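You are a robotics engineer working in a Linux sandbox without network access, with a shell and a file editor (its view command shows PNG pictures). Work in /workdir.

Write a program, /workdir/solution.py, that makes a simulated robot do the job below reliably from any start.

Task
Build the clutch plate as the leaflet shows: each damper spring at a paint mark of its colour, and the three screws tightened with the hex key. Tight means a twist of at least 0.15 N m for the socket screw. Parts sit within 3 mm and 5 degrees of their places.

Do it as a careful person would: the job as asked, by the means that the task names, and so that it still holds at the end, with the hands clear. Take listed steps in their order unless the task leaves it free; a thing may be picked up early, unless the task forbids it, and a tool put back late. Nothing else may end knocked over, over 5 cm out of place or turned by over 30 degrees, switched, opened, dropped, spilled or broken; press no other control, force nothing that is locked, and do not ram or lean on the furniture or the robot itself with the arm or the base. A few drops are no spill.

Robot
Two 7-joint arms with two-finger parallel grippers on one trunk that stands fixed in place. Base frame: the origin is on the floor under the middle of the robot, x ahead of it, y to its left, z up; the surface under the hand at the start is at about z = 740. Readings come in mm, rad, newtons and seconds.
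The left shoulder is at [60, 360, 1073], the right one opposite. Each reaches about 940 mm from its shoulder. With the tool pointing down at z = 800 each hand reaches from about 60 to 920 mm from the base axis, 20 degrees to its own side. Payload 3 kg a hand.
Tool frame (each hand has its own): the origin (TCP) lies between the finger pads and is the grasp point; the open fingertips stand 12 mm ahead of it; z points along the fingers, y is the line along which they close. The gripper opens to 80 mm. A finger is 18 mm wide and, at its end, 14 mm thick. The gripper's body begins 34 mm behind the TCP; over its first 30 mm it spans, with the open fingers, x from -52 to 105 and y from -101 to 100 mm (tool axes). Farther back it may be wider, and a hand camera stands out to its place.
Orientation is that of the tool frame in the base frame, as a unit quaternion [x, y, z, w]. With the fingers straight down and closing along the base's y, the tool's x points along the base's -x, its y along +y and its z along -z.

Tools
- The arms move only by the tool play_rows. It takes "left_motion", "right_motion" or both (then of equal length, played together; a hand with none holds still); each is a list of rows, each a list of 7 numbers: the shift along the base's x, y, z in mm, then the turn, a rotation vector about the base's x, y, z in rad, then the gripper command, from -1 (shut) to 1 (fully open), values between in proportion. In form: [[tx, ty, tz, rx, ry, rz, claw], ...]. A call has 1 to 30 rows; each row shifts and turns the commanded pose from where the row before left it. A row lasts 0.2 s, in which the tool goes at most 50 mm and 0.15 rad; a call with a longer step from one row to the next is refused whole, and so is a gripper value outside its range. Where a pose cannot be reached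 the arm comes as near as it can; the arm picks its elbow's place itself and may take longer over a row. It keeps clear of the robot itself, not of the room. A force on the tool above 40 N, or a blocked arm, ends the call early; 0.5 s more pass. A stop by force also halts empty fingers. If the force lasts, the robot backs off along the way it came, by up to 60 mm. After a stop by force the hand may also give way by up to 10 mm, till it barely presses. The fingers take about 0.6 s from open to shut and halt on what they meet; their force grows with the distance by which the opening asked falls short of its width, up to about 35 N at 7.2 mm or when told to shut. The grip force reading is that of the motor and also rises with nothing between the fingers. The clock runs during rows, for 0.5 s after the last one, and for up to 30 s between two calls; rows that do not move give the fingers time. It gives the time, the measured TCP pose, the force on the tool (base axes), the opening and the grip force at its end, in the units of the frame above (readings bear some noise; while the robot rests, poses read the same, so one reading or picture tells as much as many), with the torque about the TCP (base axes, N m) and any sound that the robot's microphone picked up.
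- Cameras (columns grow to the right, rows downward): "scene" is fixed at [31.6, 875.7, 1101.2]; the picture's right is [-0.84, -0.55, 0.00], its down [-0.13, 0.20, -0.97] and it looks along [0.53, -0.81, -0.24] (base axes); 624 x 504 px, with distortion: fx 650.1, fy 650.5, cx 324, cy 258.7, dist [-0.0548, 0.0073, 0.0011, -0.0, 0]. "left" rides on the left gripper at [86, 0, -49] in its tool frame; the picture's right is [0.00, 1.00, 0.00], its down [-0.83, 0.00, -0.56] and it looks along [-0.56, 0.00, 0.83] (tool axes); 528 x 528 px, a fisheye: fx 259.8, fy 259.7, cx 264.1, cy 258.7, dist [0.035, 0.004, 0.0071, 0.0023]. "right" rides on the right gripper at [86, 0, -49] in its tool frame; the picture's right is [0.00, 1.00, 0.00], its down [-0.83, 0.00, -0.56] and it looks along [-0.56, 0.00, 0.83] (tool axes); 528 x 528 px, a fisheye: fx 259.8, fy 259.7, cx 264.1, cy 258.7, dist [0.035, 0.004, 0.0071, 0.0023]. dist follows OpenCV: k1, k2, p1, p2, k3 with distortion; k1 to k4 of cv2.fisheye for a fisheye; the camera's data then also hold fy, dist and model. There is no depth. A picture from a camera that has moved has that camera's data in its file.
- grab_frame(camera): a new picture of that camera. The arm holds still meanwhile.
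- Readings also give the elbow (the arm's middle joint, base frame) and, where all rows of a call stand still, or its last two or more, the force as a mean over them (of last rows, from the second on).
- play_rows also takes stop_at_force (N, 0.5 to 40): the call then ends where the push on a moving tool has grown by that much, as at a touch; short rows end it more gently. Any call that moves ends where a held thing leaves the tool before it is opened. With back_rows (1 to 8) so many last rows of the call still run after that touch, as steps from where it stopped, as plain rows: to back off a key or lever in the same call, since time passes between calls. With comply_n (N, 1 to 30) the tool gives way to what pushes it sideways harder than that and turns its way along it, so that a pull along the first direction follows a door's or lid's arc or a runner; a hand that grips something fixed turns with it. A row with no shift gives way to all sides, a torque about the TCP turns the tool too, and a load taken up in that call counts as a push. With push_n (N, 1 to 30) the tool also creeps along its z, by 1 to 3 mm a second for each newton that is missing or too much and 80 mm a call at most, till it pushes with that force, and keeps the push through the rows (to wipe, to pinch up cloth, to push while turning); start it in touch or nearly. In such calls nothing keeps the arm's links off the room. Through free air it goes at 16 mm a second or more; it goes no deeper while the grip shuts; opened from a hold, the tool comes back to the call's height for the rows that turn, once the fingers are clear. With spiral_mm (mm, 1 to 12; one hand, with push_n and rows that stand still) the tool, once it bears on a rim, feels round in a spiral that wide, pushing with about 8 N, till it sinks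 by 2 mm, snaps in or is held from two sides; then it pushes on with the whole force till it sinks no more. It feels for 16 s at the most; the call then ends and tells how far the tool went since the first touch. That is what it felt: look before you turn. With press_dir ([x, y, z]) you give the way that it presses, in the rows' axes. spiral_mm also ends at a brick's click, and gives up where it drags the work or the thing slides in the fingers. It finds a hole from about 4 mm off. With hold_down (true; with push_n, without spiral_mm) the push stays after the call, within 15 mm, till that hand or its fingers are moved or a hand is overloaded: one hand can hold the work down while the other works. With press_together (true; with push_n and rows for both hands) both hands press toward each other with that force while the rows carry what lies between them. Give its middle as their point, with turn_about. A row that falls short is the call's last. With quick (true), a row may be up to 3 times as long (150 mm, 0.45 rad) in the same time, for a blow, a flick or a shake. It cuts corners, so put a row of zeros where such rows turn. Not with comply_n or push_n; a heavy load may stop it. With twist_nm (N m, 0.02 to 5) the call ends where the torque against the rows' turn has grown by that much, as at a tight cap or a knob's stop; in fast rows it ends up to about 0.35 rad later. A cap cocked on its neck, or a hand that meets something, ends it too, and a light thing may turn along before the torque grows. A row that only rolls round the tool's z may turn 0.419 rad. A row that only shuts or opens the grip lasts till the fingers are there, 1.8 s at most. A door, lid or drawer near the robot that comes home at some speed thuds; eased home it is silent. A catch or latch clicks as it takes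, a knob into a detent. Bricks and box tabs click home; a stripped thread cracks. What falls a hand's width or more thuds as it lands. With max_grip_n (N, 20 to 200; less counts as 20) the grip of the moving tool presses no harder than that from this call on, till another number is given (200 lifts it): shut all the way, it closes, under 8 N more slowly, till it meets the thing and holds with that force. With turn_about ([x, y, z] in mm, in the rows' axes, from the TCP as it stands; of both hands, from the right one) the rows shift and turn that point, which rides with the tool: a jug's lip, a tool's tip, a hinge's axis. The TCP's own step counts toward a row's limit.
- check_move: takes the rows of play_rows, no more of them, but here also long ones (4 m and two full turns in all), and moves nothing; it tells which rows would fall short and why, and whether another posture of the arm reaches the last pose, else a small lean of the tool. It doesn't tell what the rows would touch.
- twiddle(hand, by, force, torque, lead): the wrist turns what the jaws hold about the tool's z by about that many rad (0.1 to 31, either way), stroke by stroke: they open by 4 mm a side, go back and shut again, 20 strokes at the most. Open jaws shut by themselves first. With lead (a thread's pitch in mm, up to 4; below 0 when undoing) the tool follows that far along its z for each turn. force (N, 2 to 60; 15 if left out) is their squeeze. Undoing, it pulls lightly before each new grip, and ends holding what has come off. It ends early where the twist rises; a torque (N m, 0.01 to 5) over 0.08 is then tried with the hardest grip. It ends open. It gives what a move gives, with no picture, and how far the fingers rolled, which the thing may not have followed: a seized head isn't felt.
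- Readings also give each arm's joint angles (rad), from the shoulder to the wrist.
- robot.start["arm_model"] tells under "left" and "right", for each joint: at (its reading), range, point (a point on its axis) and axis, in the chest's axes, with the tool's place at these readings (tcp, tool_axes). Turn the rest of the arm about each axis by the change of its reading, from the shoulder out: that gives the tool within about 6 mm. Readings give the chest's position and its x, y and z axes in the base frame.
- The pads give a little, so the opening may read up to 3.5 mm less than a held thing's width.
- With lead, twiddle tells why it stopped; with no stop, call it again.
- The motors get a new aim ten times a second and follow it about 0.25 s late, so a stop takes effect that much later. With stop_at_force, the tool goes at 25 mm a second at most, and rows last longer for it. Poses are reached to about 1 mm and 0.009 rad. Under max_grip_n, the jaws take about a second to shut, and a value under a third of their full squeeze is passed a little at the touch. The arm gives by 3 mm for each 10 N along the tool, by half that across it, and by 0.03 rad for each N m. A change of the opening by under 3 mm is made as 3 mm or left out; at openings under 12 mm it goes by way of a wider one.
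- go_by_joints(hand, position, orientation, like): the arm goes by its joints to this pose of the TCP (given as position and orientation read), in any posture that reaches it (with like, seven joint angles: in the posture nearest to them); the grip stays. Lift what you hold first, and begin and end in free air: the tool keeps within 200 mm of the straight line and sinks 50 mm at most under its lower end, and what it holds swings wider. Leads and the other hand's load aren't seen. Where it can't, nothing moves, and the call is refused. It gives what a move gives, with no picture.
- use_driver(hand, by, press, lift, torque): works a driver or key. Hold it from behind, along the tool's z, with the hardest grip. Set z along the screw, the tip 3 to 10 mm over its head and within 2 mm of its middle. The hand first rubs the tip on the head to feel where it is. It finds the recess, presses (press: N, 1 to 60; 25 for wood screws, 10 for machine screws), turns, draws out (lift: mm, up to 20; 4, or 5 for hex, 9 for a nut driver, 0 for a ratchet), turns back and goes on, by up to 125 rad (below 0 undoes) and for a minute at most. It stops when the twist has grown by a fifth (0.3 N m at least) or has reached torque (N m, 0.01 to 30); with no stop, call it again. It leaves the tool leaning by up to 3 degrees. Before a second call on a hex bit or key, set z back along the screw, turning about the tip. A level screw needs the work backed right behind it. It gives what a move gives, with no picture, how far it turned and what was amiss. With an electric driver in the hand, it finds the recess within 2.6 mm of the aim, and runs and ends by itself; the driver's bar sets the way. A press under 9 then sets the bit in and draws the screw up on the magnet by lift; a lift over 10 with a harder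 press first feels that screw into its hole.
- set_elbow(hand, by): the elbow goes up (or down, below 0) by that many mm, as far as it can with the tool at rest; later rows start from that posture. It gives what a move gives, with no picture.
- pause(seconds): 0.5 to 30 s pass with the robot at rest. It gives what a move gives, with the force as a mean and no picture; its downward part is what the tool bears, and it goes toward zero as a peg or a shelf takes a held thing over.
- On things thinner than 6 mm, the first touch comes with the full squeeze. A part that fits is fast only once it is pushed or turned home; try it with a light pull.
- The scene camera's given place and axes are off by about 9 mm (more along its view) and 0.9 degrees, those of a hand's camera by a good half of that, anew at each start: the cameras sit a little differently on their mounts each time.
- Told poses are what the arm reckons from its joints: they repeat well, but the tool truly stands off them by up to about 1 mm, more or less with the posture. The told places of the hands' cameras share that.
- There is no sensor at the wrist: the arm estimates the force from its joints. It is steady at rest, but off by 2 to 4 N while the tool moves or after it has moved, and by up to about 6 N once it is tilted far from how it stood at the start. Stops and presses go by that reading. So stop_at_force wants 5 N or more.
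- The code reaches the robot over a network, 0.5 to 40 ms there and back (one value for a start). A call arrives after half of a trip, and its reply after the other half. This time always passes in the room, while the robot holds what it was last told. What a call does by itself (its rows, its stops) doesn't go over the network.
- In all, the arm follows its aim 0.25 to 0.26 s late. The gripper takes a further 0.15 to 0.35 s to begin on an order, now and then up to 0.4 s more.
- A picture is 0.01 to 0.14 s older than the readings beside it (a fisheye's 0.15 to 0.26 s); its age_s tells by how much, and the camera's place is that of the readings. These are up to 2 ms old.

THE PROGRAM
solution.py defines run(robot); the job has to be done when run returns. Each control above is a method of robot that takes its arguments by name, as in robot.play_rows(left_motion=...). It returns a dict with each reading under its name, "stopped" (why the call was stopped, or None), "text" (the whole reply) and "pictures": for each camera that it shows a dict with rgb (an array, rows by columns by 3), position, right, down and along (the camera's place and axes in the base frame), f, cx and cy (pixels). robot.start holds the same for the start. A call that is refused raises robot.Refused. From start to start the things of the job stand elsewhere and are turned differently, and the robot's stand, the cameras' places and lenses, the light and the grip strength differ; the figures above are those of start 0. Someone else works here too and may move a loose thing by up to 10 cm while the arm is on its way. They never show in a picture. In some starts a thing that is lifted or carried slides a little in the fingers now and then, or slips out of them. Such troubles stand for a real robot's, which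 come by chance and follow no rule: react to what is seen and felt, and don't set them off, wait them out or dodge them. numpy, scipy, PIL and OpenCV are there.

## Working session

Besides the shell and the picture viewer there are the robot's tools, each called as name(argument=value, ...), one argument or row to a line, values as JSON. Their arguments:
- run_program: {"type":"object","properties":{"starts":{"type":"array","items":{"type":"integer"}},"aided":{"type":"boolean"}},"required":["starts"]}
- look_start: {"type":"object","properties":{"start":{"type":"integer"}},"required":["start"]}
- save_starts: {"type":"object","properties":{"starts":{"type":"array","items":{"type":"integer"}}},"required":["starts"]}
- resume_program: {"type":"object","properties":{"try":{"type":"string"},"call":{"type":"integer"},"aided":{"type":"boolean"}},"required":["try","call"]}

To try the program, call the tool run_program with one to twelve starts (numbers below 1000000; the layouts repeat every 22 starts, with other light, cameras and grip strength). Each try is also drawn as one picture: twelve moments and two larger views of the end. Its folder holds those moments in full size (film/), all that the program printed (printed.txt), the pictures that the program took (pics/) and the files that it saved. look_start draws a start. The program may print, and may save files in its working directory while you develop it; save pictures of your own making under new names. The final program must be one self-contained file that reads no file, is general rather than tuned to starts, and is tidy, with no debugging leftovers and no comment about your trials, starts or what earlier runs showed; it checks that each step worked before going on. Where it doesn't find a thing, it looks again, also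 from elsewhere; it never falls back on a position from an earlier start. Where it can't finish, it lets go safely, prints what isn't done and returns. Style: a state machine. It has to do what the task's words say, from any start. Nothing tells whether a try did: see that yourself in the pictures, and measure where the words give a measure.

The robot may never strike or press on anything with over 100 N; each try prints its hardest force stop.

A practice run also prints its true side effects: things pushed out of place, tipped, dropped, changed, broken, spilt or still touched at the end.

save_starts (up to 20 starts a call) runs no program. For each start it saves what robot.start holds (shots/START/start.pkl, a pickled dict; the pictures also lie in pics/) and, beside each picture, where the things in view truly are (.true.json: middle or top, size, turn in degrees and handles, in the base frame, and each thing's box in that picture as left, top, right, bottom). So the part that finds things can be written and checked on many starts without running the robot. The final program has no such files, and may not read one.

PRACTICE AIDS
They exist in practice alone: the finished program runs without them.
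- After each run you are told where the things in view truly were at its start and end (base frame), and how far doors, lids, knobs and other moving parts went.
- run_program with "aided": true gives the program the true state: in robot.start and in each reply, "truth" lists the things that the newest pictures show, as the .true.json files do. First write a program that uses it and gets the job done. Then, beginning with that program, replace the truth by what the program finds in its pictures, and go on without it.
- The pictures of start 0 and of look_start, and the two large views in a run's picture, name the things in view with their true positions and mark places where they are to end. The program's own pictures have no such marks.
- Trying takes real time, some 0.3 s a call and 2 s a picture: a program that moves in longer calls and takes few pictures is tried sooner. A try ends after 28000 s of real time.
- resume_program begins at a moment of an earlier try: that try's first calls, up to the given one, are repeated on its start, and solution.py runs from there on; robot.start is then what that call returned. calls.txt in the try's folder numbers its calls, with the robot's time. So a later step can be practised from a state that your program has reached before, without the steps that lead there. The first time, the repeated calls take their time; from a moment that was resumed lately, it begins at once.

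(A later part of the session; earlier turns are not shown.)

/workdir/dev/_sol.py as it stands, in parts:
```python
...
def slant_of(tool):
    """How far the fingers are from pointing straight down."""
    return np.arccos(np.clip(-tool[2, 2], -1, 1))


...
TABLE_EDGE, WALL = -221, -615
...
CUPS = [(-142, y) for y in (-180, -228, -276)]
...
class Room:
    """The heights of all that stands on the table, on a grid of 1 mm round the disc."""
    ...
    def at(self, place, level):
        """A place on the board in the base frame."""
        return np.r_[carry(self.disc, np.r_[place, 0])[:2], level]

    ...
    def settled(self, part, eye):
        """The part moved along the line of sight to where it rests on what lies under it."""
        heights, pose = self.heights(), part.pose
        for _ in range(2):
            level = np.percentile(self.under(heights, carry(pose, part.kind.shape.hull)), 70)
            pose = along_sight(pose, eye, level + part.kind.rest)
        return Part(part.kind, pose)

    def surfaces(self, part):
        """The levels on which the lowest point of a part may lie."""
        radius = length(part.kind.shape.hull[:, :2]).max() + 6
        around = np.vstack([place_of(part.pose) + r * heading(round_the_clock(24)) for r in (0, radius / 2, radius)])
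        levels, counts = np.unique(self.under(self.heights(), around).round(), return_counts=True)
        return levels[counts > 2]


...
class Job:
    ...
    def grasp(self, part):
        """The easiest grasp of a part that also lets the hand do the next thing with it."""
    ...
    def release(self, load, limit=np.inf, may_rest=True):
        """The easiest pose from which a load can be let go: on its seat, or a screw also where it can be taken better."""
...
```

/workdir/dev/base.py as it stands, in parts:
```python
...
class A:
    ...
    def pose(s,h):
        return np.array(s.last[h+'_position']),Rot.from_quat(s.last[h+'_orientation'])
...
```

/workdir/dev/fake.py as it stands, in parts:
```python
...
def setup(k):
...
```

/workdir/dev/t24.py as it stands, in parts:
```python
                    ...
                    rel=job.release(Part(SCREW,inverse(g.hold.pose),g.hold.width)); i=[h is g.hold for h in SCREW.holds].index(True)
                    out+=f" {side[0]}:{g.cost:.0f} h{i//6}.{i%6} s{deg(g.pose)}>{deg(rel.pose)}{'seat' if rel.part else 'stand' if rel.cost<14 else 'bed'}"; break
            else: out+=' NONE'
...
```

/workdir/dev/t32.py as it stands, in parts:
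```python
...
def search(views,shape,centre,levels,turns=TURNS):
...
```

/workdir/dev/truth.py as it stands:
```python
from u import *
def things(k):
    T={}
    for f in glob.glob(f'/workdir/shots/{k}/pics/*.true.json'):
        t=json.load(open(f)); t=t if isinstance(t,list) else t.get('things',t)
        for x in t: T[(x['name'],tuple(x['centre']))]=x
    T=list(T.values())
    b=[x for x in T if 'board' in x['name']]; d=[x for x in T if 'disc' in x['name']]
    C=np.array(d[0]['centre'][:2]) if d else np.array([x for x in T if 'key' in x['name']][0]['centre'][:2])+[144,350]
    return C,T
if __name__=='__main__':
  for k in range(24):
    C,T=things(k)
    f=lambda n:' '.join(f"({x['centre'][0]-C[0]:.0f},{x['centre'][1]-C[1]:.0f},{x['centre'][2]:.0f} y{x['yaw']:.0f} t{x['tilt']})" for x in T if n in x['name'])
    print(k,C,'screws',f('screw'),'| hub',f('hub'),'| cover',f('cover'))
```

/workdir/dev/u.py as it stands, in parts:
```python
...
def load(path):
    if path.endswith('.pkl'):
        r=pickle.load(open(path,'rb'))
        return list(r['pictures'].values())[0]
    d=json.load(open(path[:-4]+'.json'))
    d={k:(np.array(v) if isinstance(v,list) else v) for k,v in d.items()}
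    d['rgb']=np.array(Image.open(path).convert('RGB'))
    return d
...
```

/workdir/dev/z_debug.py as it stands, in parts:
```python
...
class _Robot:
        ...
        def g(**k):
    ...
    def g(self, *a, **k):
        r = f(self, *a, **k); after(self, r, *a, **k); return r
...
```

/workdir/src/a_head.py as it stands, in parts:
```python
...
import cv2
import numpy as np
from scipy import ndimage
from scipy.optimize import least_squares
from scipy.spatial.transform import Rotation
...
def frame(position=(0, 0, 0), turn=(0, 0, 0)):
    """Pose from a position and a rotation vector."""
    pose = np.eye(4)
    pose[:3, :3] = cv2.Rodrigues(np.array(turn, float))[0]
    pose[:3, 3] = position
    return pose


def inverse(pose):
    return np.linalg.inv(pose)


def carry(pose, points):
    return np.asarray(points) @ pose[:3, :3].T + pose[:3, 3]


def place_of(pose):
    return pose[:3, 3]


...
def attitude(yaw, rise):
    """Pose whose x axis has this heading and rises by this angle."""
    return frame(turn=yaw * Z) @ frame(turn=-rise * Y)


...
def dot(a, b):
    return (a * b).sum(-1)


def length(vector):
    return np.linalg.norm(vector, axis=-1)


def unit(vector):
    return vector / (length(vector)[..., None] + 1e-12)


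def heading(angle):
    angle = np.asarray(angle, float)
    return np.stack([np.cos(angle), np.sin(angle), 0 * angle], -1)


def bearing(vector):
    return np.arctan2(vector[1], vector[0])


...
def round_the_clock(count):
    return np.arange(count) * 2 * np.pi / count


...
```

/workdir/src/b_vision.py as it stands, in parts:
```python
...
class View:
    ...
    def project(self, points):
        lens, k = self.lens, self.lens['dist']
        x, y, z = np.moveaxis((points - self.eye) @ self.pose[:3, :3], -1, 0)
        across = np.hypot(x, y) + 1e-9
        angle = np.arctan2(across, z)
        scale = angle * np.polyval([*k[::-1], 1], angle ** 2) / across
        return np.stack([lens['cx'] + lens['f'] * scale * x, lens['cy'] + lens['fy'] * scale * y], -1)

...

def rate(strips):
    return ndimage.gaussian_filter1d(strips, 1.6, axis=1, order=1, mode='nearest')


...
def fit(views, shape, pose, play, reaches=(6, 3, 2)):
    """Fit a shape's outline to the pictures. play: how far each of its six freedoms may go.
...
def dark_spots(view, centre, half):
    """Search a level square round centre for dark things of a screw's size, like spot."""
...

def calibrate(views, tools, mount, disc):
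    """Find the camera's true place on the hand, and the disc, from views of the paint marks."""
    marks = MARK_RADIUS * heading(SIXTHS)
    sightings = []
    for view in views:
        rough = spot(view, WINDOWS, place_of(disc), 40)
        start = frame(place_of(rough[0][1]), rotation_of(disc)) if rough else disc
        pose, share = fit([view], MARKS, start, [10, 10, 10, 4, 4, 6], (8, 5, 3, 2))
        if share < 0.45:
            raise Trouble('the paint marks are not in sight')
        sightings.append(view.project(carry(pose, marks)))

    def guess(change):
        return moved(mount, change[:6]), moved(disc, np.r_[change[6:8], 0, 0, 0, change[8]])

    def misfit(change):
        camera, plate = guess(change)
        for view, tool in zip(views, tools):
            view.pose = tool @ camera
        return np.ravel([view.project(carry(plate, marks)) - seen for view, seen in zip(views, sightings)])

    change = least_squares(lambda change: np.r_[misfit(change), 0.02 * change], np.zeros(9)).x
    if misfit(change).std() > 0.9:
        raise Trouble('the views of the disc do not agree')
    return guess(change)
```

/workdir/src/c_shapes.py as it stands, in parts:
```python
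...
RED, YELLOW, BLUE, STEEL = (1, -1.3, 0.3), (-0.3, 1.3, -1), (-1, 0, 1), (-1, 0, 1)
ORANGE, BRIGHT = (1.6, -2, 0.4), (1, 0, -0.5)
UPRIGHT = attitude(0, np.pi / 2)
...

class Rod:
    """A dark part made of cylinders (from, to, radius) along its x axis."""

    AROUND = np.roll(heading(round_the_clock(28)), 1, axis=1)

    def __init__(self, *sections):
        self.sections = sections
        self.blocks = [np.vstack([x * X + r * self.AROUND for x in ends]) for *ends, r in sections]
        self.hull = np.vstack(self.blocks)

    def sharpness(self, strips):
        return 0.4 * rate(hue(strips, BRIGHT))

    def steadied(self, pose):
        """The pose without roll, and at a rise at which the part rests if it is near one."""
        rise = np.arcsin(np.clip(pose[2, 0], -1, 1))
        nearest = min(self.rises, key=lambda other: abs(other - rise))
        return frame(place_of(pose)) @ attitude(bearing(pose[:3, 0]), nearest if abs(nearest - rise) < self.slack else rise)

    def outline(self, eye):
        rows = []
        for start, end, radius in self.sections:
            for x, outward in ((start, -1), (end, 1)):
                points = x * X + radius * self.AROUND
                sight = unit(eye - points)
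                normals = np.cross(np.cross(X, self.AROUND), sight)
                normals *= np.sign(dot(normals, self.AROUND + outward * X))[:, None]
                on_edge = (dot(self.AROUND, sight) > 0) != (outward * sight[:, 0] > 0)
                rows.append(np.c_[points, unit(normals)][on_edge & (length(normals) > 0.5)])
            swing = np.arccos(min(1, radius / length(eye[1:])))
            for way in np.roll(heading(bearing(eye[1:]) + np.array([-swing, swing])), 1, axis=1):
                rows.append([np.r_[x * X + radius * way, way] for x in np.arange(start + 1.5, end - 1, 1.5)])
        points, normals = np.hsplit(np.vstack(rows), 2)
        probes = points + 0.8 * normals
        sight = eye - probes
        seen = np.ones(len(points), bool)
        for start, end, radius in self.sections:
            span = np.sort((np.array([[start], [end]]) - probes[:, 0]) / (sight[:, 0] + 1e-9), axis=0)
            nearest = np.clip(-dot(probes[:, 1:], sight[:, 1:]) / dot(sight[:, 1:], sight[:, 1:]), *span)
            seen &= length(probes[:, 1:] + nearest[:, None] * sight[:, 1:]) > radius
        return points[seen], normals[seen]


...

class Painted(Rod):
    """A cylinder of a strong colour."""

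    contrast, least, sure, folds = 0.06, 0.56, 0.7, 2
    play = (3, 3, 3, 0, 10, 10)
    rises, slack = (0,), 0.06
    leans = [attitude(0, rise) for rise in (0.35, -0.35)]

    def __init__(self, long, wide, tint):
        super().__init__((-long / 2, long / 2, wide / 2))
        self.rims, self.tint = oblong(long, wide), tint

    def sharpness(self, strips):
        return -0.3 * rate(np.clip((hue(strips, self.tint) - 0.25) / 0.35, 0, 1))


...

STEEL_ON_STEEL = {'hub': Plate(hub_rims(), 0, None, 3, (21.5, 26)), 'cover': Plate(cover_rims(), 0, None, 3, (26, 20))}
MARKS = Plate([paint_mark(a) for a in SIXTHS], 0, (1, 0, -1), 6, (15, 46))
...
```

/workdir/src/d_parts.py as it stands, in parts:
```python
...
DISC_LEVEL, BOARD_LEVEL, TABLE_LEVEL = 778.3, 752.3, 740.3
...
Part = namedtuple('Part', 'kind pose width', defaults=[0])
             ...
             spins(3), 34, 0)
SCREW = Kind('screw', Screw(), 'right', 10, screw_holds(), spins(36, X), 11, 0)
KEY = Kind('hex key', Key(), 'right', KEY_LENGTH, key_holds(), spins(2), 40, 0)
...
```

```bash
cd /workdir; python3 - <<'E'
import re
def sub(path, old, new):
    s=open(path).read(); assert s.count(old)==1,(path,old[:40],s.count(old)); open(path,'w').write(s.replace(old,new))
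sub('src/a_head.py',"import numpy as np\n","import numpy as np\nfrom numpy.lib.stride_tricks import sliding_window_view\n")
sub('src/b_vision.py',"def calibrate(",'''def edge_maps(view, centre, axes, cells, step):
    """How clearly a dark thing's edge shows round centre, for each of 16 ways that the edge may face."""
    ticks = np.arange(-cells, cells + 1) * step
    colours = view.colours(view.project(centre + np.dstack(np.meshgrid(ticks, ticks, indexing='ij')) @ axes.T))
    tone = colours @ BRIGHT / (ndimage.gaussian_filter(colours.mean(2), 6) + 10)
    tone -= ndimage.gaussian_filter(tone, 2.2 / step)
    slopes = np.array([ndimage.gaussian_filter(tone, 0.8, order=order) / step for order in ((1, 0), (0, 1))])
    across = np.tensordot(heading(round_the_clock(16))[:, :2], slopes, 1)
    return either_way(across / (np.hypot(across, 1.5 * np.roll(across, 4, 0)) + 0.06)) - 0.15


def either_way(slope):
    """An edge counts most if the thing is the darker side."""
    return np.maximum(slope, -0.6 * slope)


def sweep(views, shape, centre, levels, step=0.6):
    """The best pose of a small dark part near centre, of all in which it rests on one of the levels."""
    ticks, margin = np.arange(-9, 9.1, 0.8), int(18 / step)
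    feet = np.stack(np.meshgrid(ticks, ticks, levels - centre[2]), -1).reshape(-1, 3)
    cells, sights = margin + int(13 / step), []
    for view in views:
        eye = view.eye - centre
        axes = attitude(bearing(eye), np.arcsin(unit(eye)[2]))[:3, 1:3]
        windows = sliding_window_view(edge_maps(view, centre, axes, cells, step), (2 * margin + 1,) * 2, (1, 2))
        sights.append((eye, axes, windows))
    found = []
    for index, rise in enumerate(np.arcsin(np.linspace(-1, 1, 260))):
        turn = attitude(2.4 * index, rise)
        places, scores = feet - carry(turn, shape.hull)[:, 2].min() * Z, 0
        for eye, axes, windows in sights:
            points, normals = (item @ turn[:3, :3].T @ axes for item in shape.outline(eye @ turn[:3, :3]))
            facing = (bearing(normals.T) * 8 / np.pi).round().astype(int) % 16
            sums = windows[(facing, *(points.T / step).round().astype(int) + cells - margin)].sum(0)
            shifts = places @ axes / step / (1 - places @ eye / dot(eye, eye))[:, None]
            scores = scores + sums[tuple(np.clip(shifts.T.round().astype(int) + margin, 0, 2 * margin))]
        found.append((scores.max(), frame(centre + places[scores.argmax()]) @ turn))
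    return max(found, key=lambda item: item[0])[1]


def calibrate(''')
s=open('src/c_shapes.py').read()
a=s.index("class Rod:"); b=s.index("class Painted(")
s=s[:a]+'''class Rod:
    """A dark part made of cylinders (from, to, radius) along its x axis."""

    AROUND = np.roll(heading(round_the_clock(28)), 1, axis=1)

    def __init__(self, *sections):
        self.sections = sections
        self.blocks = [np.vstack([x * X + r * self.AROUND for x in ends]) for *ends, r in sections]
        self.hull = np.vstack(self.blocks)

    def sharpness(self, strips):
        tone = strips @ BRIGHT / (strips.mean((1, 2))[:, None] + 10)
        return 1.5 * either_way(rate(tone) - rate(tone, 5))

    def steadied(self, pose):
        """The pose without roll, and at a rise at which the part rests if it is near one."""
        rise = np.arcsin(np.clip(pose[2, 0], -1, 1))
        nearest = min(self.rises, key=lambda other: abs(other - rise))
        return frame(place_of(pose)) @ attitude(bearing(pose[:3, 0]), nearest if abs(nearest - rise) < self.slack else rise)

    def rim(self, x, radius, eye, outward):
        """A circle round the axis: its points, and their normals across the line of sight, on the outward side."""
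        points = x * X + radius * self.AROUND
        normals = unit(np.cross(np.cross(X, self.AROUND), eye - points))
        return np.c_[points, normals * np.sign(dot(normals, outward))[:, None]]

    def outline(self, eye):
        rows = []
        for start, end, radius in self.sections:
            for x, outward in ((start, -1), (end, 1)):
                on_edge = (self.AROUND @ eye > radius) != (outward * (eye[0] - x) > 0)
                rows.append(self.rim(x, radius, eye, self.AROUND + outward * X)[on_edge])
            swing = np.arccos(min(1, radius / length(eye[1:])))
            for way in np.roll(heading(bearing(eye[1:]) + np.array([-swing, swing])), 1, axis=1):
                rows.append(np.r_[radius * way, way] + np.outer(np.arange(start + 1.5, end - 1, 1.5), np.eye(6)[0]))
        points, normals = np.hsplit(np.vstack(rows), 2)
        probes = points + 0.8 * normals
        sight = eye - probes
        seen = np.ones(len(points), bool)
        for start, end, radius in self.sections:
            span = np.sort((np.array([[start], [end]]) - probes[:, 0]) / (sight[:, 0] + 1e-9), axis=0)
            nearest = np.clip(-dot(probes[:, 1:], sight[:, 1:]) / dot(sight[:, 1:], sight[:, 1:]), *span)
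            seen &= length(probes[:, 1:] + nearest[:, None] * sight[:, 1:]) > radius
        return points[seen], normals[seen]


class Screw(Rod):
    """A socket screw, or its head alone; the x axis points from the tip to the head."""

    sure, play = 0.5, (2, 2, 2, 0, 15, 15)
    rises, slack = (np.pi / 2, -np.pi / 2, 0.02, 0.27), 0.1

    def outline(self, eye):
        """The outline with the socket and the neck, where they show."""
        rows, way = [np.hstack(super().outline(eye))], unit(eye)
        if way[0] > 0.4:
            rows.append(self.rim(10, 3.2, eye, self.AROUND)[::2])
        if way[0] < 0.7:
            rows.append(self.rim(2, 6.5, eye, X)[self.AROUND @ unit(way - way[0] * X) > (0.75 if way[0] > 0 else 0.3)])
        return np.hsplit(np.vstack(rows), 2)


'''+s[b:]
s=s.replace("ORANGE, BRIGHT = (1.6, -2, 0.4), (1, 0, -0.5)","ORANGE, BRIGHT = (1.6, -2, 0.4), np.float32([1, 0, -0.6])")
s=s.replace("STEEL_ON_STEEL =","SCREW_HEAD = Screw((2, 9.8, 6.4))\nSTEEL_ON_STEEL =")
open('src/c_shapes.py','w').write(s)
sub('src/b_vision.py',"def rate(strips):\n    return ndimage.gaussian_filter1d(strips, 1.6,","def rate(strips, blur=1.6):\n    return ndimage.gaussian_filter1d(strips, blur,")
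sub('src/d_parts.py',"Screw(), 'right'","Screw((-9.7, 2, 3.8), *SCREW_HEAD.sections), 'right'")
E
cd dev; cat > t34.py <<'E'
from rp import *
C=pickle.load(open('cases2.pkl','rb')); tilt=lambda p: 90-np.degrees(np.arcsin(p[2,0]*.99999))
rng=np.random.default_rng(1); t0=time.time(); out=[]
for i,c in enumerate(C):
    room=Room(c['views'][0].disc); ctr=c['centre']+rng.uniform(-4,4,3)
    if c['tilt']==0:
        cup=min((room.at(p,763.3) for p in CUPS),key=lambda p:length(p-ctr)); r=[fit(v,SCREW_HEAD,frame(cup)@UPRIGHT,[0,1,1,0,0,0],(3,2)) for v in ([c['survey']],c['views'][:1],c['views'])]
        out.append(f"cup{i}:"+','.join(f'{q:.2f}' for p,q in r)+str((place_of(r[-1][0])-cup).round(1)[:2])); continue
    p=sweep(c['views'],SCREW.shape,ctr,room.surfaces(Part(SCREW,frame(ctr))))
    p,f=fit(c['views'],SCREW.shape,p,SCREW.shape.play,(3,2,2)); c['pose']=SCREW.shape.steadied(p)
    out.append(f"{i}:{f:.2f}/{length(place_of(p)-c['centre']):.1f}/{tilt(p)-c['tilt']:.0f}/y{np.degrees(bearing(p[:3,0])):.0f}")
print(time.time()-t0,' '.join(out)); pickle.dump(C,open('cases2.pkl','wb'))
seen=set()
for c in C:
    if c['run'] in seen: continue
    seen.add(c['run']); v=c['survey']; room=Room(v.disc); T=[t['centre'] for t in v.truth if 'screw' in t['name']]
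    D=dark_spots(v,room.at((-70,-240),BOARD_LEVEL+10),210); o=[]
    for s,p in D:
        p=room.settled(Part(SCREW,p),v.eye).pose; x,y,z=carry(inverse(room.disc),place_of(p)); d=min(length((place_of(p)-t)[:2]) for t in T)
        if TABLE_EDGE+4<x<175 and np.hypot(x,y)>95 and not any(length((t['centre']-place_of(p))[:2])<r for t in v.truth for n,r in (('cover',90),('washer',36),('ring',36)) if n in t['name']): o.append(f"{s:.2f}"+(f'*{d:.0f}' if d<12 else f'({x:.0f},{y:.0f})'))
    print(c['run'][9:],' '.join(o),'| cups',[round(fit([v],SCREW_HEAD,frame(room.at(p,763.3))@UPRIGHT,[0,1,1,0,0,0],(2,2))[1],2) for p in CUPS],[any(length(room.at(p,763)-t)<3 for t in T)*1 for p in CUPS])
E
python3 t34.py
```

```text
24.5372257232666 0:0.65/0.9/-2/y-144 cup1:0.82,0.76,0.83[ 0.5 -0.2] 2:0.71/0.7/-3/y100 3:0.62/0.8/-0/y96 cup4:0.80,0.86,0.88[ 0.2 -0.1] 5:0.64/1.1/0/y113 6:0.67/1.0/-0/y-123 cup7:0.76,0.80,0.83[0.1 0.1] 8:0.53/0.3/0/y-26 9:0.55/1.2/-1/y66 10:0.50/1.0/-3/y-103 11:0.72/1.0/0/y77 cup12:0.66,0.92,0.79[ 0.  -0.1] 13:0.70/1.1/-0/y165 14:0.74/0.4/-1/y152 cup15:0.68,0.96,0.87[ 0.3 -0.2] 16:0.56/0.8/-1/y-117 cup17:0.68,0.80,0.80[ 0.5 -0.1] 18:0.62/0.5/-1/y94 19:0.61/0.9/-4/y16 cup20:0.76,0.90,0.80[ 0.3 -0.3] 21:0.68/1.3/1/y-164 cup22:0.74,0.86,0.85[-0.  -0.1] 23:0.52/0.8/-0/y-20 cup24:0.46,0.60,0.61[-0.  -0.1] 25:0.73/0.5/-3/y-99 cup26:0.66,0.88,0.77[ 0.7 -0. ] 27:0.68/0.8/2/y161 cup28:0.70,0.72,0.82[-0.4  0.1]
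23 0.78*2 0.75*2 0.74*1 | cups [np.float64(0.86), np.float64(0.24), np.float64(0.72)] [1, 0, 1]
25 0.81*5 0.80*4 0.79*2 | cups [np.float64(0.82), np.float64(0.14), np.float64(0.2)] [1, 0, 0]
26 0.81*1 0.77*3 0.72*3 | cups [np.float64(0.68), np.float64(0.24), np.float64(0.26)] [1, 0, 0]
27 0.83*5 0.80*2 0.77*2 | cups [np.float64(0.26), np.float64(0.18), np.float64(0.2)] [0, 0, 0]
28 0.78*2 0.77*2 0.74*2 | cups [np.float64(0.32), np.float64(0.68), np.float64(0.66)] [0, 1, 1]
29 0.82*2 0.79*2 0.76*3 | cups [np.float64(0.28), np.float64(0.7), np.float64(0.28)] [0, 1, 0]
30 0.77*3 0.75*2 0.74*11 | cups [np.float64(0.18), np.float64(0.64), np.float64(0.76)] [0, 1, 1]
33 0.83*1 0.79*3 0.77*1 | cups [np.float64(0.2), np.float64(0.14), np.float64(0.76)] [0, 0, 1]
36 0.79*2 0.79*3 0.76*2 | cups [np.float64(0.82), np.float64(0.72), np.float64(0.22)] [1, 1, 0]
39 0.77*2 0.75*2 0.73*2 | cups [np.float64(0.22), np.float64(0.42), np.float64(0.54)] [0, 1, 1]
40 0.78*2 0.77*2 0.74*3 | cups [np.float64(0.24), np.float64(0.58), np.float64(0.68)] [0, 1, 1]
41 0.80*1 0.79*3 0.75*1 | cups [np.float64(0.66), np.float64(0.16), np.float64(0.76)] [1, 0, 1]
```

```bash
cd /workdir/dev; cat > t35.py <<'E'
from fake import *
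import cProfile,pstats
deg=lambda p:round(np.degrees(slant_of(p)))
K=pickle.load(open('cases2.pkl','rb'))
def main():
  for run in sorted({c['run'] for c in K}):
    k=int(run[9:])%22
    if sys.argv[1:] and str(k) not in sys.argv[1:]: continue
    job,r,C,T=setup(k); room=job.room; t0=time.time()
    room.built+=[Part(p.kind,room.disc@p.pose) for p in job.todo[:-4]]; job.todo=job.todo[-4:]
    room.loose=[Part(SCREW,room.disc@inverse(c['views'][0].disc)@c['pose']) for c in K if c['run']==run and c['tilt']]
    out=f'{k}'
    for part in room.loose:
            out+=f" | {(place_of(part.pose)-place_of(room.disc))[:2].round()} y{np.degrees(bearing(part.pose[:3,0])):.0f} r{np.degrees(np.arcsin(part.pose[2,0]*.9999)):.0f}"
            for side in('right','left'):
                job.arm=job.arms[side]; g=job.grasp(part)
                if g.pose is not None:
                    rel=job.release(Part(SCREW,inverse(g.hold.pose),g.hold.width)); i=[h is g.hold for h in SCREW.holds].index(True)
                    out+=f" {side[0]}:{g.cost:.0f} h{i//6}.{i%6} s{deg(g.pose)}>{deg(rel.pose)}{'seat' if rel.part else 'stand' if rel.cost<14 else 'bed'}"; break
            else: out+=' NONE'
    print(out,round(time.time()-t0),flush=True)
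cProfile.run('main()','prof'); pstats.Stats('prof').sort_stats('cumtime').print_stats(14)
E
python3 t35.py | grep -v '^$' | cut -c1-200
```

```text
1 | [-195. -234.] y-144 r15 NONE 3
3 | [-186. -205.] y100 r-89 r:22 h17.0 s0>53bed | [-180. -266.] y96 r1 NONE 30
4 | [-125. -219.] y113 r1 r:19 h18.4 s1>0bed | [-160. -280.] y-123 r1 NONE 7
5 | [-182. -117.] y-26 r47 r:8 h4.4 s25>20seat | [-186. -208.] y66 r1 NONE | [-123. -280.] y-103 r1 r:22 h19.1 s50>0bed 9
6 | [-171. -179.] y77 r1 r:17 h17.4 s1>0bed 5
7 | [-179. -158.] y165 r-35 NONE | [-197. -321.] y152 r15 l:12 h7.1 s19>56stand 13
8 | [-177. -100.] y-117 r-30 NONE 3
11 | [-179. -207.] y94 r15 NONE | [-130. -241.] y16 r1 r:18 h18.4 s1>0bed 6
14 | [-179. -292.] y-164 r-36 NONE 2
17 | [-183. -192.] y-20 r1 NONE 3
18 | [-168. -171.] y-99 r1 r:17 h17.4 s1>0bed 4
19 | [-180. -227.] y161 r-35 NONE 2
Mon Dec 28 13:16:28 2026    prof
         27537689 function calls (27537643 primitive calls) in 85.466 seconds
   Ordered by: cumulative time
   List reduced from 314 to 14 due to restriction <14>
   ncalls  tottime  percall  cumtime  percall filename:lineno(function)
        1    0.000    0.000   85.626   85.626 {built-in method builtins.exec}
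        1    0.000    0.000   85.625   85.625 <string>:1(<module>)
        1    0.018    0.018   85.625   85.625 /workdir/dev/t35.py:5(main)
       29    0.621    0.021   78.300    2.700 /workdir/dev/_sol.py:999(grasp)
     3723    0.953    0.000   59.328    0.016 /workdir/dev/_sol.py:764(choose)
       54    0.243    0.005   50.203    0.930 /workdir/dev/_sol.py:1021(release)
       73    2.570    0.035   46.555    0.638 /workdir/dev/_sol.py:1035(put_down)
   129556    1.597    0.000   44.313    0.000 /workdir/dev/_sol.py:660(headroom)
   129556    9.497    0.000   41.635    0.000 /workdir/dev/_sol.py:657(under)
   140332    8.871    0.000   32.787    0.000 /workdir/dev/_sol.py:633(cells)
   223296   13.434    0.000   13.483    0.000 /workdir/dev/_sol.py:42(carry)
   469674    0.723    0.000   11.479    0.000 /workdir/dev/_sol.py:38(inverse)
```

```bash
cd /workdir/runs; python3 - <<'E'
import re,glob
import numpy as np
for f in sorted(glob.glob('012*/log.txt')):
    L=open(f).read().split('\n'); kind=''; st=''
    for i,l in enumerate(L):
        m=re.search(r'STATE (\w+) (.*) \d+$',l)
        if m: st,kind=m.groups()
        m=re.search(r'w (\S+) truth-load \[(.*?)\] y(\S+) t(\S+)',l)
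        if m:
            d=np.array(m.group(2).split(),float); z0={'hub':10,'cover':4.5,'friction washer':-1.5,'preload ring':-1}.get(kind,0)
            e=d-[0,0,z0]
            fitl=L[i+1] if 'fit' in L[i+1] else ''
            q=re.search(r'q=(\S+).* d (\[.*?\]) deg (\[.*?\])',fitl)
            if np.abs(e).max()>1.9 or (float(m.group(4))>2 and 'spring' not in kind) or (q and float(q.group(1))<0.4): print(f[4:-8],l[:4],st,kind[:8],'w',m.group(1),e.round(1),'t',m.group(4),q and re.sub(' +',' ',' '.join(q.groups())))
E
grep -h TROUBLE 012*/log.txt | cut -c1-100
```

```text
start0   47 place friction w 57.6 [ 0.5  1.3 -1.8] t 0 0.34 [-0.4 -0.4 -0.1] [-0.4 -0. 0.2]
start0   77 place hub w 42.8 [ 0.5 -0.5 -0.5] t 0 0.30 [ 0. -0.1 0.4] [ 0.1 -0.1 0.1]
start0  160 pick red spri w 35.0 [ 0.4  0.  -0.1] t 0 0.33 [ 0.1 -0.4 0.6] [4.5 0.4 0.3]
start0  165 place red spri w 35.0 [ 0.6 -0.8  0.4] t 0 0.35 [0.3 1.6 1.5] [-6.9 0.4 0.4]
start0  228 pick yellow s w 35.0 [-0.   0.3  1. ] t 0 0.38 [ 0.5 -0.1 1.4] [13.5 -0.2 -2.2]
start0  233 place yellow s w 35.0 [ 0.5 -0.4  1.5] t 0 0.32 [2.1 0.8 2.8] [-3.4 0.4 0.2]
start0  262 place yellow s w 34.9 [-0.4  0.5 -0. ] t 0 0.36 [ 0.7 -0.4 -0.5] [ 1.6 -2.5 -1.5]
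start1   47 place friction w 57.7 [ 0.1 -0.1 -2. ] t 0 0.34 [-1.5 -0.5 -0.2] [-0. -0.2 -0. ]
start1   78 place hub w 43.0 [ 0.6  0.8 -0.6] t 0 0.26 [-0.2 0.4 0.1] [ 0.1 -0.7 0.1]
start1  107 place red spri w 35.3 [1.3 0.5 0.3] t 0 0.38 [-1.2 -0.6 -0.2] [-0.1 1.2 -0.6]
start1  132 pick red spri w 35.7 [ 1.  -0.2 -0.6] t 113 0.38 [ 1.1 -0.4 0.2] [ -0.2 -11.3 0.9]
start1  137 place red spri w 35.7 [-0.  -0.5 -0.7] t 120 0.35 [-2.6 0.3 1.6] [ -0.1 -11.4 0.9]
start1  182 pick red spri w 35.3 [0.7 0.6 0.5] t 0 0.30 [-0.1 0.4 0.4] [ 0.3 -1.5 -1.8]
start1  187 place red spri w 35.3 [0.9 0.5 1.2] t 0 0.25 [-0.2 1.8 2. ] [ 0.6 -0.3 -0.3]
start1  240 pick yellow s w 35.3 [0.3 0.6 1.2] t 0 0.32 [ 1. -0. 2.4] [-0.1 0.2 0.8]
start1  245 place yellow s w 35.3 [0.7 0.7 1. ] t 1 0.33 [0.8 0.6 2. ] [-0.4 -0.5 0.1]
start1  273 place yellow s w 35.0 [ 1.6  0.  -1.1] t 14 0.38 [-0.3 -0.1 0.3] [ 0. 0. -0.6]
start1  354 pick preload  w 57.4 [-0.7 -0.3 -0.8] t 0 0.36 [-0.7 0.1 -0. ] [-0.1 0.5 0. ]
start14   47 place friction w 58.0 [ 1.1  1.1 -0.8] t 0 0.39 [-0.3 0.3 0.2] [-0.1 -0.2 -0. ]
start14   77 place hub w 42.9 [ 0.2 -0.4 -0.2] t 0 0.32 [-0.1 0.5 0. ] [-0.1 0.1 -0.2]
start14  117 pick red spri w 35.7 [-1.4  0.1  0.8] t 3 0.25 [-1.9 -0.3 1.2] [ 0.1 -1. 1.3]
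start14  147 pick red spri w 35.4 [-0.3 -0.5 -0.6] t 14 0.33 [-1. -2.7 -1.2] [ 8.1 -3.5 -1.5]
start14  177 pick red spri w 35.4 [-0.3 -0.6  0. ] t 45 0.33 [ 0. 1.7 -0.9] [4.3 1.3 0.9]
start14  212 place red spri w 18.8 [-0.4  0.5 -2.3] t 30 0.56 [-0.5 1. -1.4] [0.1 3.9 0.6]
start14  242 place yellow s w 35.4 [ 0.1 -0.1  0.9] t 0 0.33 [0.2 1.7 2.9] [ 3.5 -2.3 1.7]
start14  272 place yellow s w 35.1 [-0.6 -0.1 -0.9] t 0 0.35 [ 0.7 -0.3 -0.4] [ 0.2 -0.3 1.8]
start16   47 place friction w 57.6 [-0.3  0.4 -1.1] t 0 0.37 [ 1.2 -0.1 0.2] [-0.9 -0.4 0.1]
start16   80 place hub w 42.8 [ 0.5 -0.2 -0.5] t 0 0.24 [0.1 0.5 0.2] [-0.1 0.1 0.1]
start16  114 pick red spri w 36.0 [-0.9  1.   1.7] t 3 0.28 [-2.2 1.4 1.4] [0. 3.2 0.3]
start16  119 place red spri w 36.0 [ 0.8 -0.1  2.1] t 15 0.47 [ 0.6 -0.7 1.9] [-5.6 11.1 -3.6]
start16  236 place yellow s w 35.2 [0.4 0.2 0.3] t 0 0.33 [-1.6 -1.8 -1.7] [ 6.4 -0.4 0.2]
start16  259 pick yellow s w 34.8 [-0.4 -0.2 -0.1] t 122 0.32 [-0.3 -1.1 -0.3] [5.4 2.3 2.2]
start16  323 place preload  w 57.2 [-1.   0.1 -1.7] t 0 0.36 [-1.4 -0.4 -1.2] [-0.4 -0.4 -0.1]
start19   50 place friction w 57.7 [ 1.5 -0.3 -1.9] t 0 0.36 [ 2.3 -0.4 0.2] [-0.9 -0.1 -0.1]
start19   75 pick hub w 42.6 [ 1.7 -0.3  2.1] t 0 0.26 [1.7 1.1 2.4] [-0. 0.1 -0.8]
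start19   80 place hub w 42.6 [-2.  -1.3  1.9] t 0 0.19 [-1.3 0.5 2.4] [-0. 1.4 -0.5]
start2   83 place friction w 57.7 [-0.8 -0.1 -2. ] t 0 0.33 [ 0.5 -0.7 -0.3] [-0.3 -0.5 -0.1]
start2  114 place hub w 42.9 [-0.3 -0.4 -0.9] t 0 0.23 [-1.3 -0.5 -0.3] [-0.4 -0.3 -0.8]
start2  139 pick red spri w 35.5 [-0.5  0.5  0.7] t 0 0.37 [ 1.4 0.1 -0.4] [ 6.5 -3.5 -0.4]
start2  144 place red spri w 35.5 [-0.9 -0.4  0. ] t 14 0.38 [ 3.9 2.6 -1.9] [ 0.2 -2.9 1.8]
start2  198 pick red spri w 35.5 [-0.3  0.1 -0.1] t 0 0.32 [0.3 0. 0.7] [10.9 -0.2 -3.4]
start2  203 place red spri w 35.5 [ 0.2  0.3 -0.3] t 14 0.30 [0.9 1.8 0.2] [0.1 0.8 5.7]
start2  350 place preload  w 58.1 [ 0.7 -0.6 -1.3] t 0 0.37 [-1.2 0. 0. ] [-0.1 0.4 -0. ]
start21   47 place friction w 57.7 [-0.5  0.7 -1. ] t 0 0.34 [ 0.6 -0.4 0.1] [-1.2 -1.4 -0. ]
start21   78 place hub w 42.3 [-1.4 -0.1 -1.3] t 0 0.24 [0.4 0.2 0.1] [-0.2 0.2 -0.3]
start21  102 pick red spri w 35.4 [-0.5  0.   0.6] t 1 0.28 [-0.1 0.4 0.3] [-0.4 -7.7 -0.2]
start21  107 place red spri w 35.4 [-1.  -0.5  1.1] t 10 0.33 [0.6 0.8 0.9] [21.5 -6.1 0.5]
start21  130 pick red spri w 35.7 [-2.3 -0.4  0.9] t 117 0.48 [-0.2 -1.4 0.3] [ -1. -14.2 -1.7]
start21  135 place red spri w 35.7 [-1.3 -0.4  1. ] t 117 0.27 [-1.7 -0. 2.7] [ -0.6 -18.6 -6.7]
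start21  159 pick red spri w 35.1 [-0.2 -0.4 -0.3] t 0 0.25 [ 0.1 -0.3 0.4] [-0.8 0.2 -0.1]
start21  164 place red spri w 35.1 [-1.4  0.4 -0.4] t 0 0.38 [0.2 1.3 1.4] [ 3.6 -1.1 -1.4]
start21  187 pick yellow s w 34.8 [-0.2 -0.1 -1. ] t 0 0.38 [-0.8 -1.3 -1.3] [ 0.1 -1. -0.2]
start21  217 pick yellow s w 35.1 [-1.2 -0.7  0.8] t 0 0.35 [-0.3 -0. 1.2] [ 0.2 -1.9 -2.3]
start21  222 place yellow s w 35.1 [-1.3 -0.3  0. ] t 0 0.35 [-0.4 -0.5 1.5] [-0.1 -0.9 -0.8]
start7   45 pick friction w 57.4 [ 0.8 -0.1 -2. ] t 0 0.51 [-0.4 1.1 0.1] [-0.5 -0.4 0.1]
start7   50 place friction w 57.4 [-0.1  0.6 -1.5] t 0 0.36 [ 1.1 -0.2 0.4] [-0.6 -0.4 0.1]
start7   84 place hub w 42.9 [-1.1 -0.3 -0.6] t 0 0.30 [-0.5 0.1 0.3] [-0.1 -0.2 -0.3]
start7  146 pick red spri w 35.0 [-0.2  0.1  0.3] t 0 0.37 [0.1 0.1 0.6] [ 8.1 -0.8 -1.6]
start7  151 place red spri w 35.0 [-0.5 -0.4 -0.2] t 0 0.37 [-0.9 0.5 -0.5] [-1.4 1.1 0.2]
start7  233 pick yellow s w 35.0 [-0.5 -0.1  0. ] t 0 0.33 [1.6 3.3 1.3] [3.8 0.6 0.3]
start7  238 place yellow s w 35.0 [-1.5  0.1 -0.1] t 14 0.37 [-0.6 -0.6 1. ] [ 0.8 -0.7 -1.2]
start7  267 place yellow s w 35.0 [-1.6  0.2 -1.1] t 14 0.38 [ 0.3 0. -0.3] [-0.1 -0. -0.3]
 212  256.2 TROUBLE no yellow spring can be grasped there
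 290  334.6 TROUBLE the right arm met something on its way
 298  345.0 TROUBLE the right arm met something on its way
 308  358.9 TROUBLE the friction washer is not where it was seen
  99  118.1 TROUBLE the left arm did not get to its place
 119  143.3 TROUBLE the left arm met something on its way
 130  162.0 TROUBLE the red spring is not where it was seen
 318  395.4 TROUBLE the friction washer is not where it was seen
 359  441.0 TROUBLE the right arm did not get to its place
    _log('TROUBLE', trouble); trouble_count.append(f"{_D['calls']}:{str(trouble)[:50]}"); state = jo
  98  117.1 TROUBLE the red spring is not where it was seen
 344  406.6 TROUBLE the cover is not where it was seen
 404  467.5 TROUBLE the cover does not go in
 119  136.6 TROUBLE the hub does not go in
  26   35.4 TROUBLE the paint marks are not in sight
  38   51.0 TROUBLE the paint marks are not in sight
  50   66.5 TROUBLE the paint marks are not in sight
 376  466.4 TROUBLE the right arm met something on its way
 239  296.4 TROUBLE no yellow spring can be grasped there
 249  307.9 TROUBLE no yellow spring can be grasped there
 259  321.9 TROUBLE no yellow spring can be grasped there
 269  333.3 TROUBLE no yellow spring can be grasped there
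 279  347.4 TROUBLE no yellow spring can be grasped there
 102  132.2 TROUBLE the red spring is not where it was seen
 283  339.2 TROUBLE the right arm met something on its way
 291  351.6 TROUBLE the right arm met something on its way
 296  360.5 TROUBLE the right arm met something on its way
 304  372.7 TROUBLE the right arm met something on its way
 312  385.3 TROUBLE the right arm met something on its way
```

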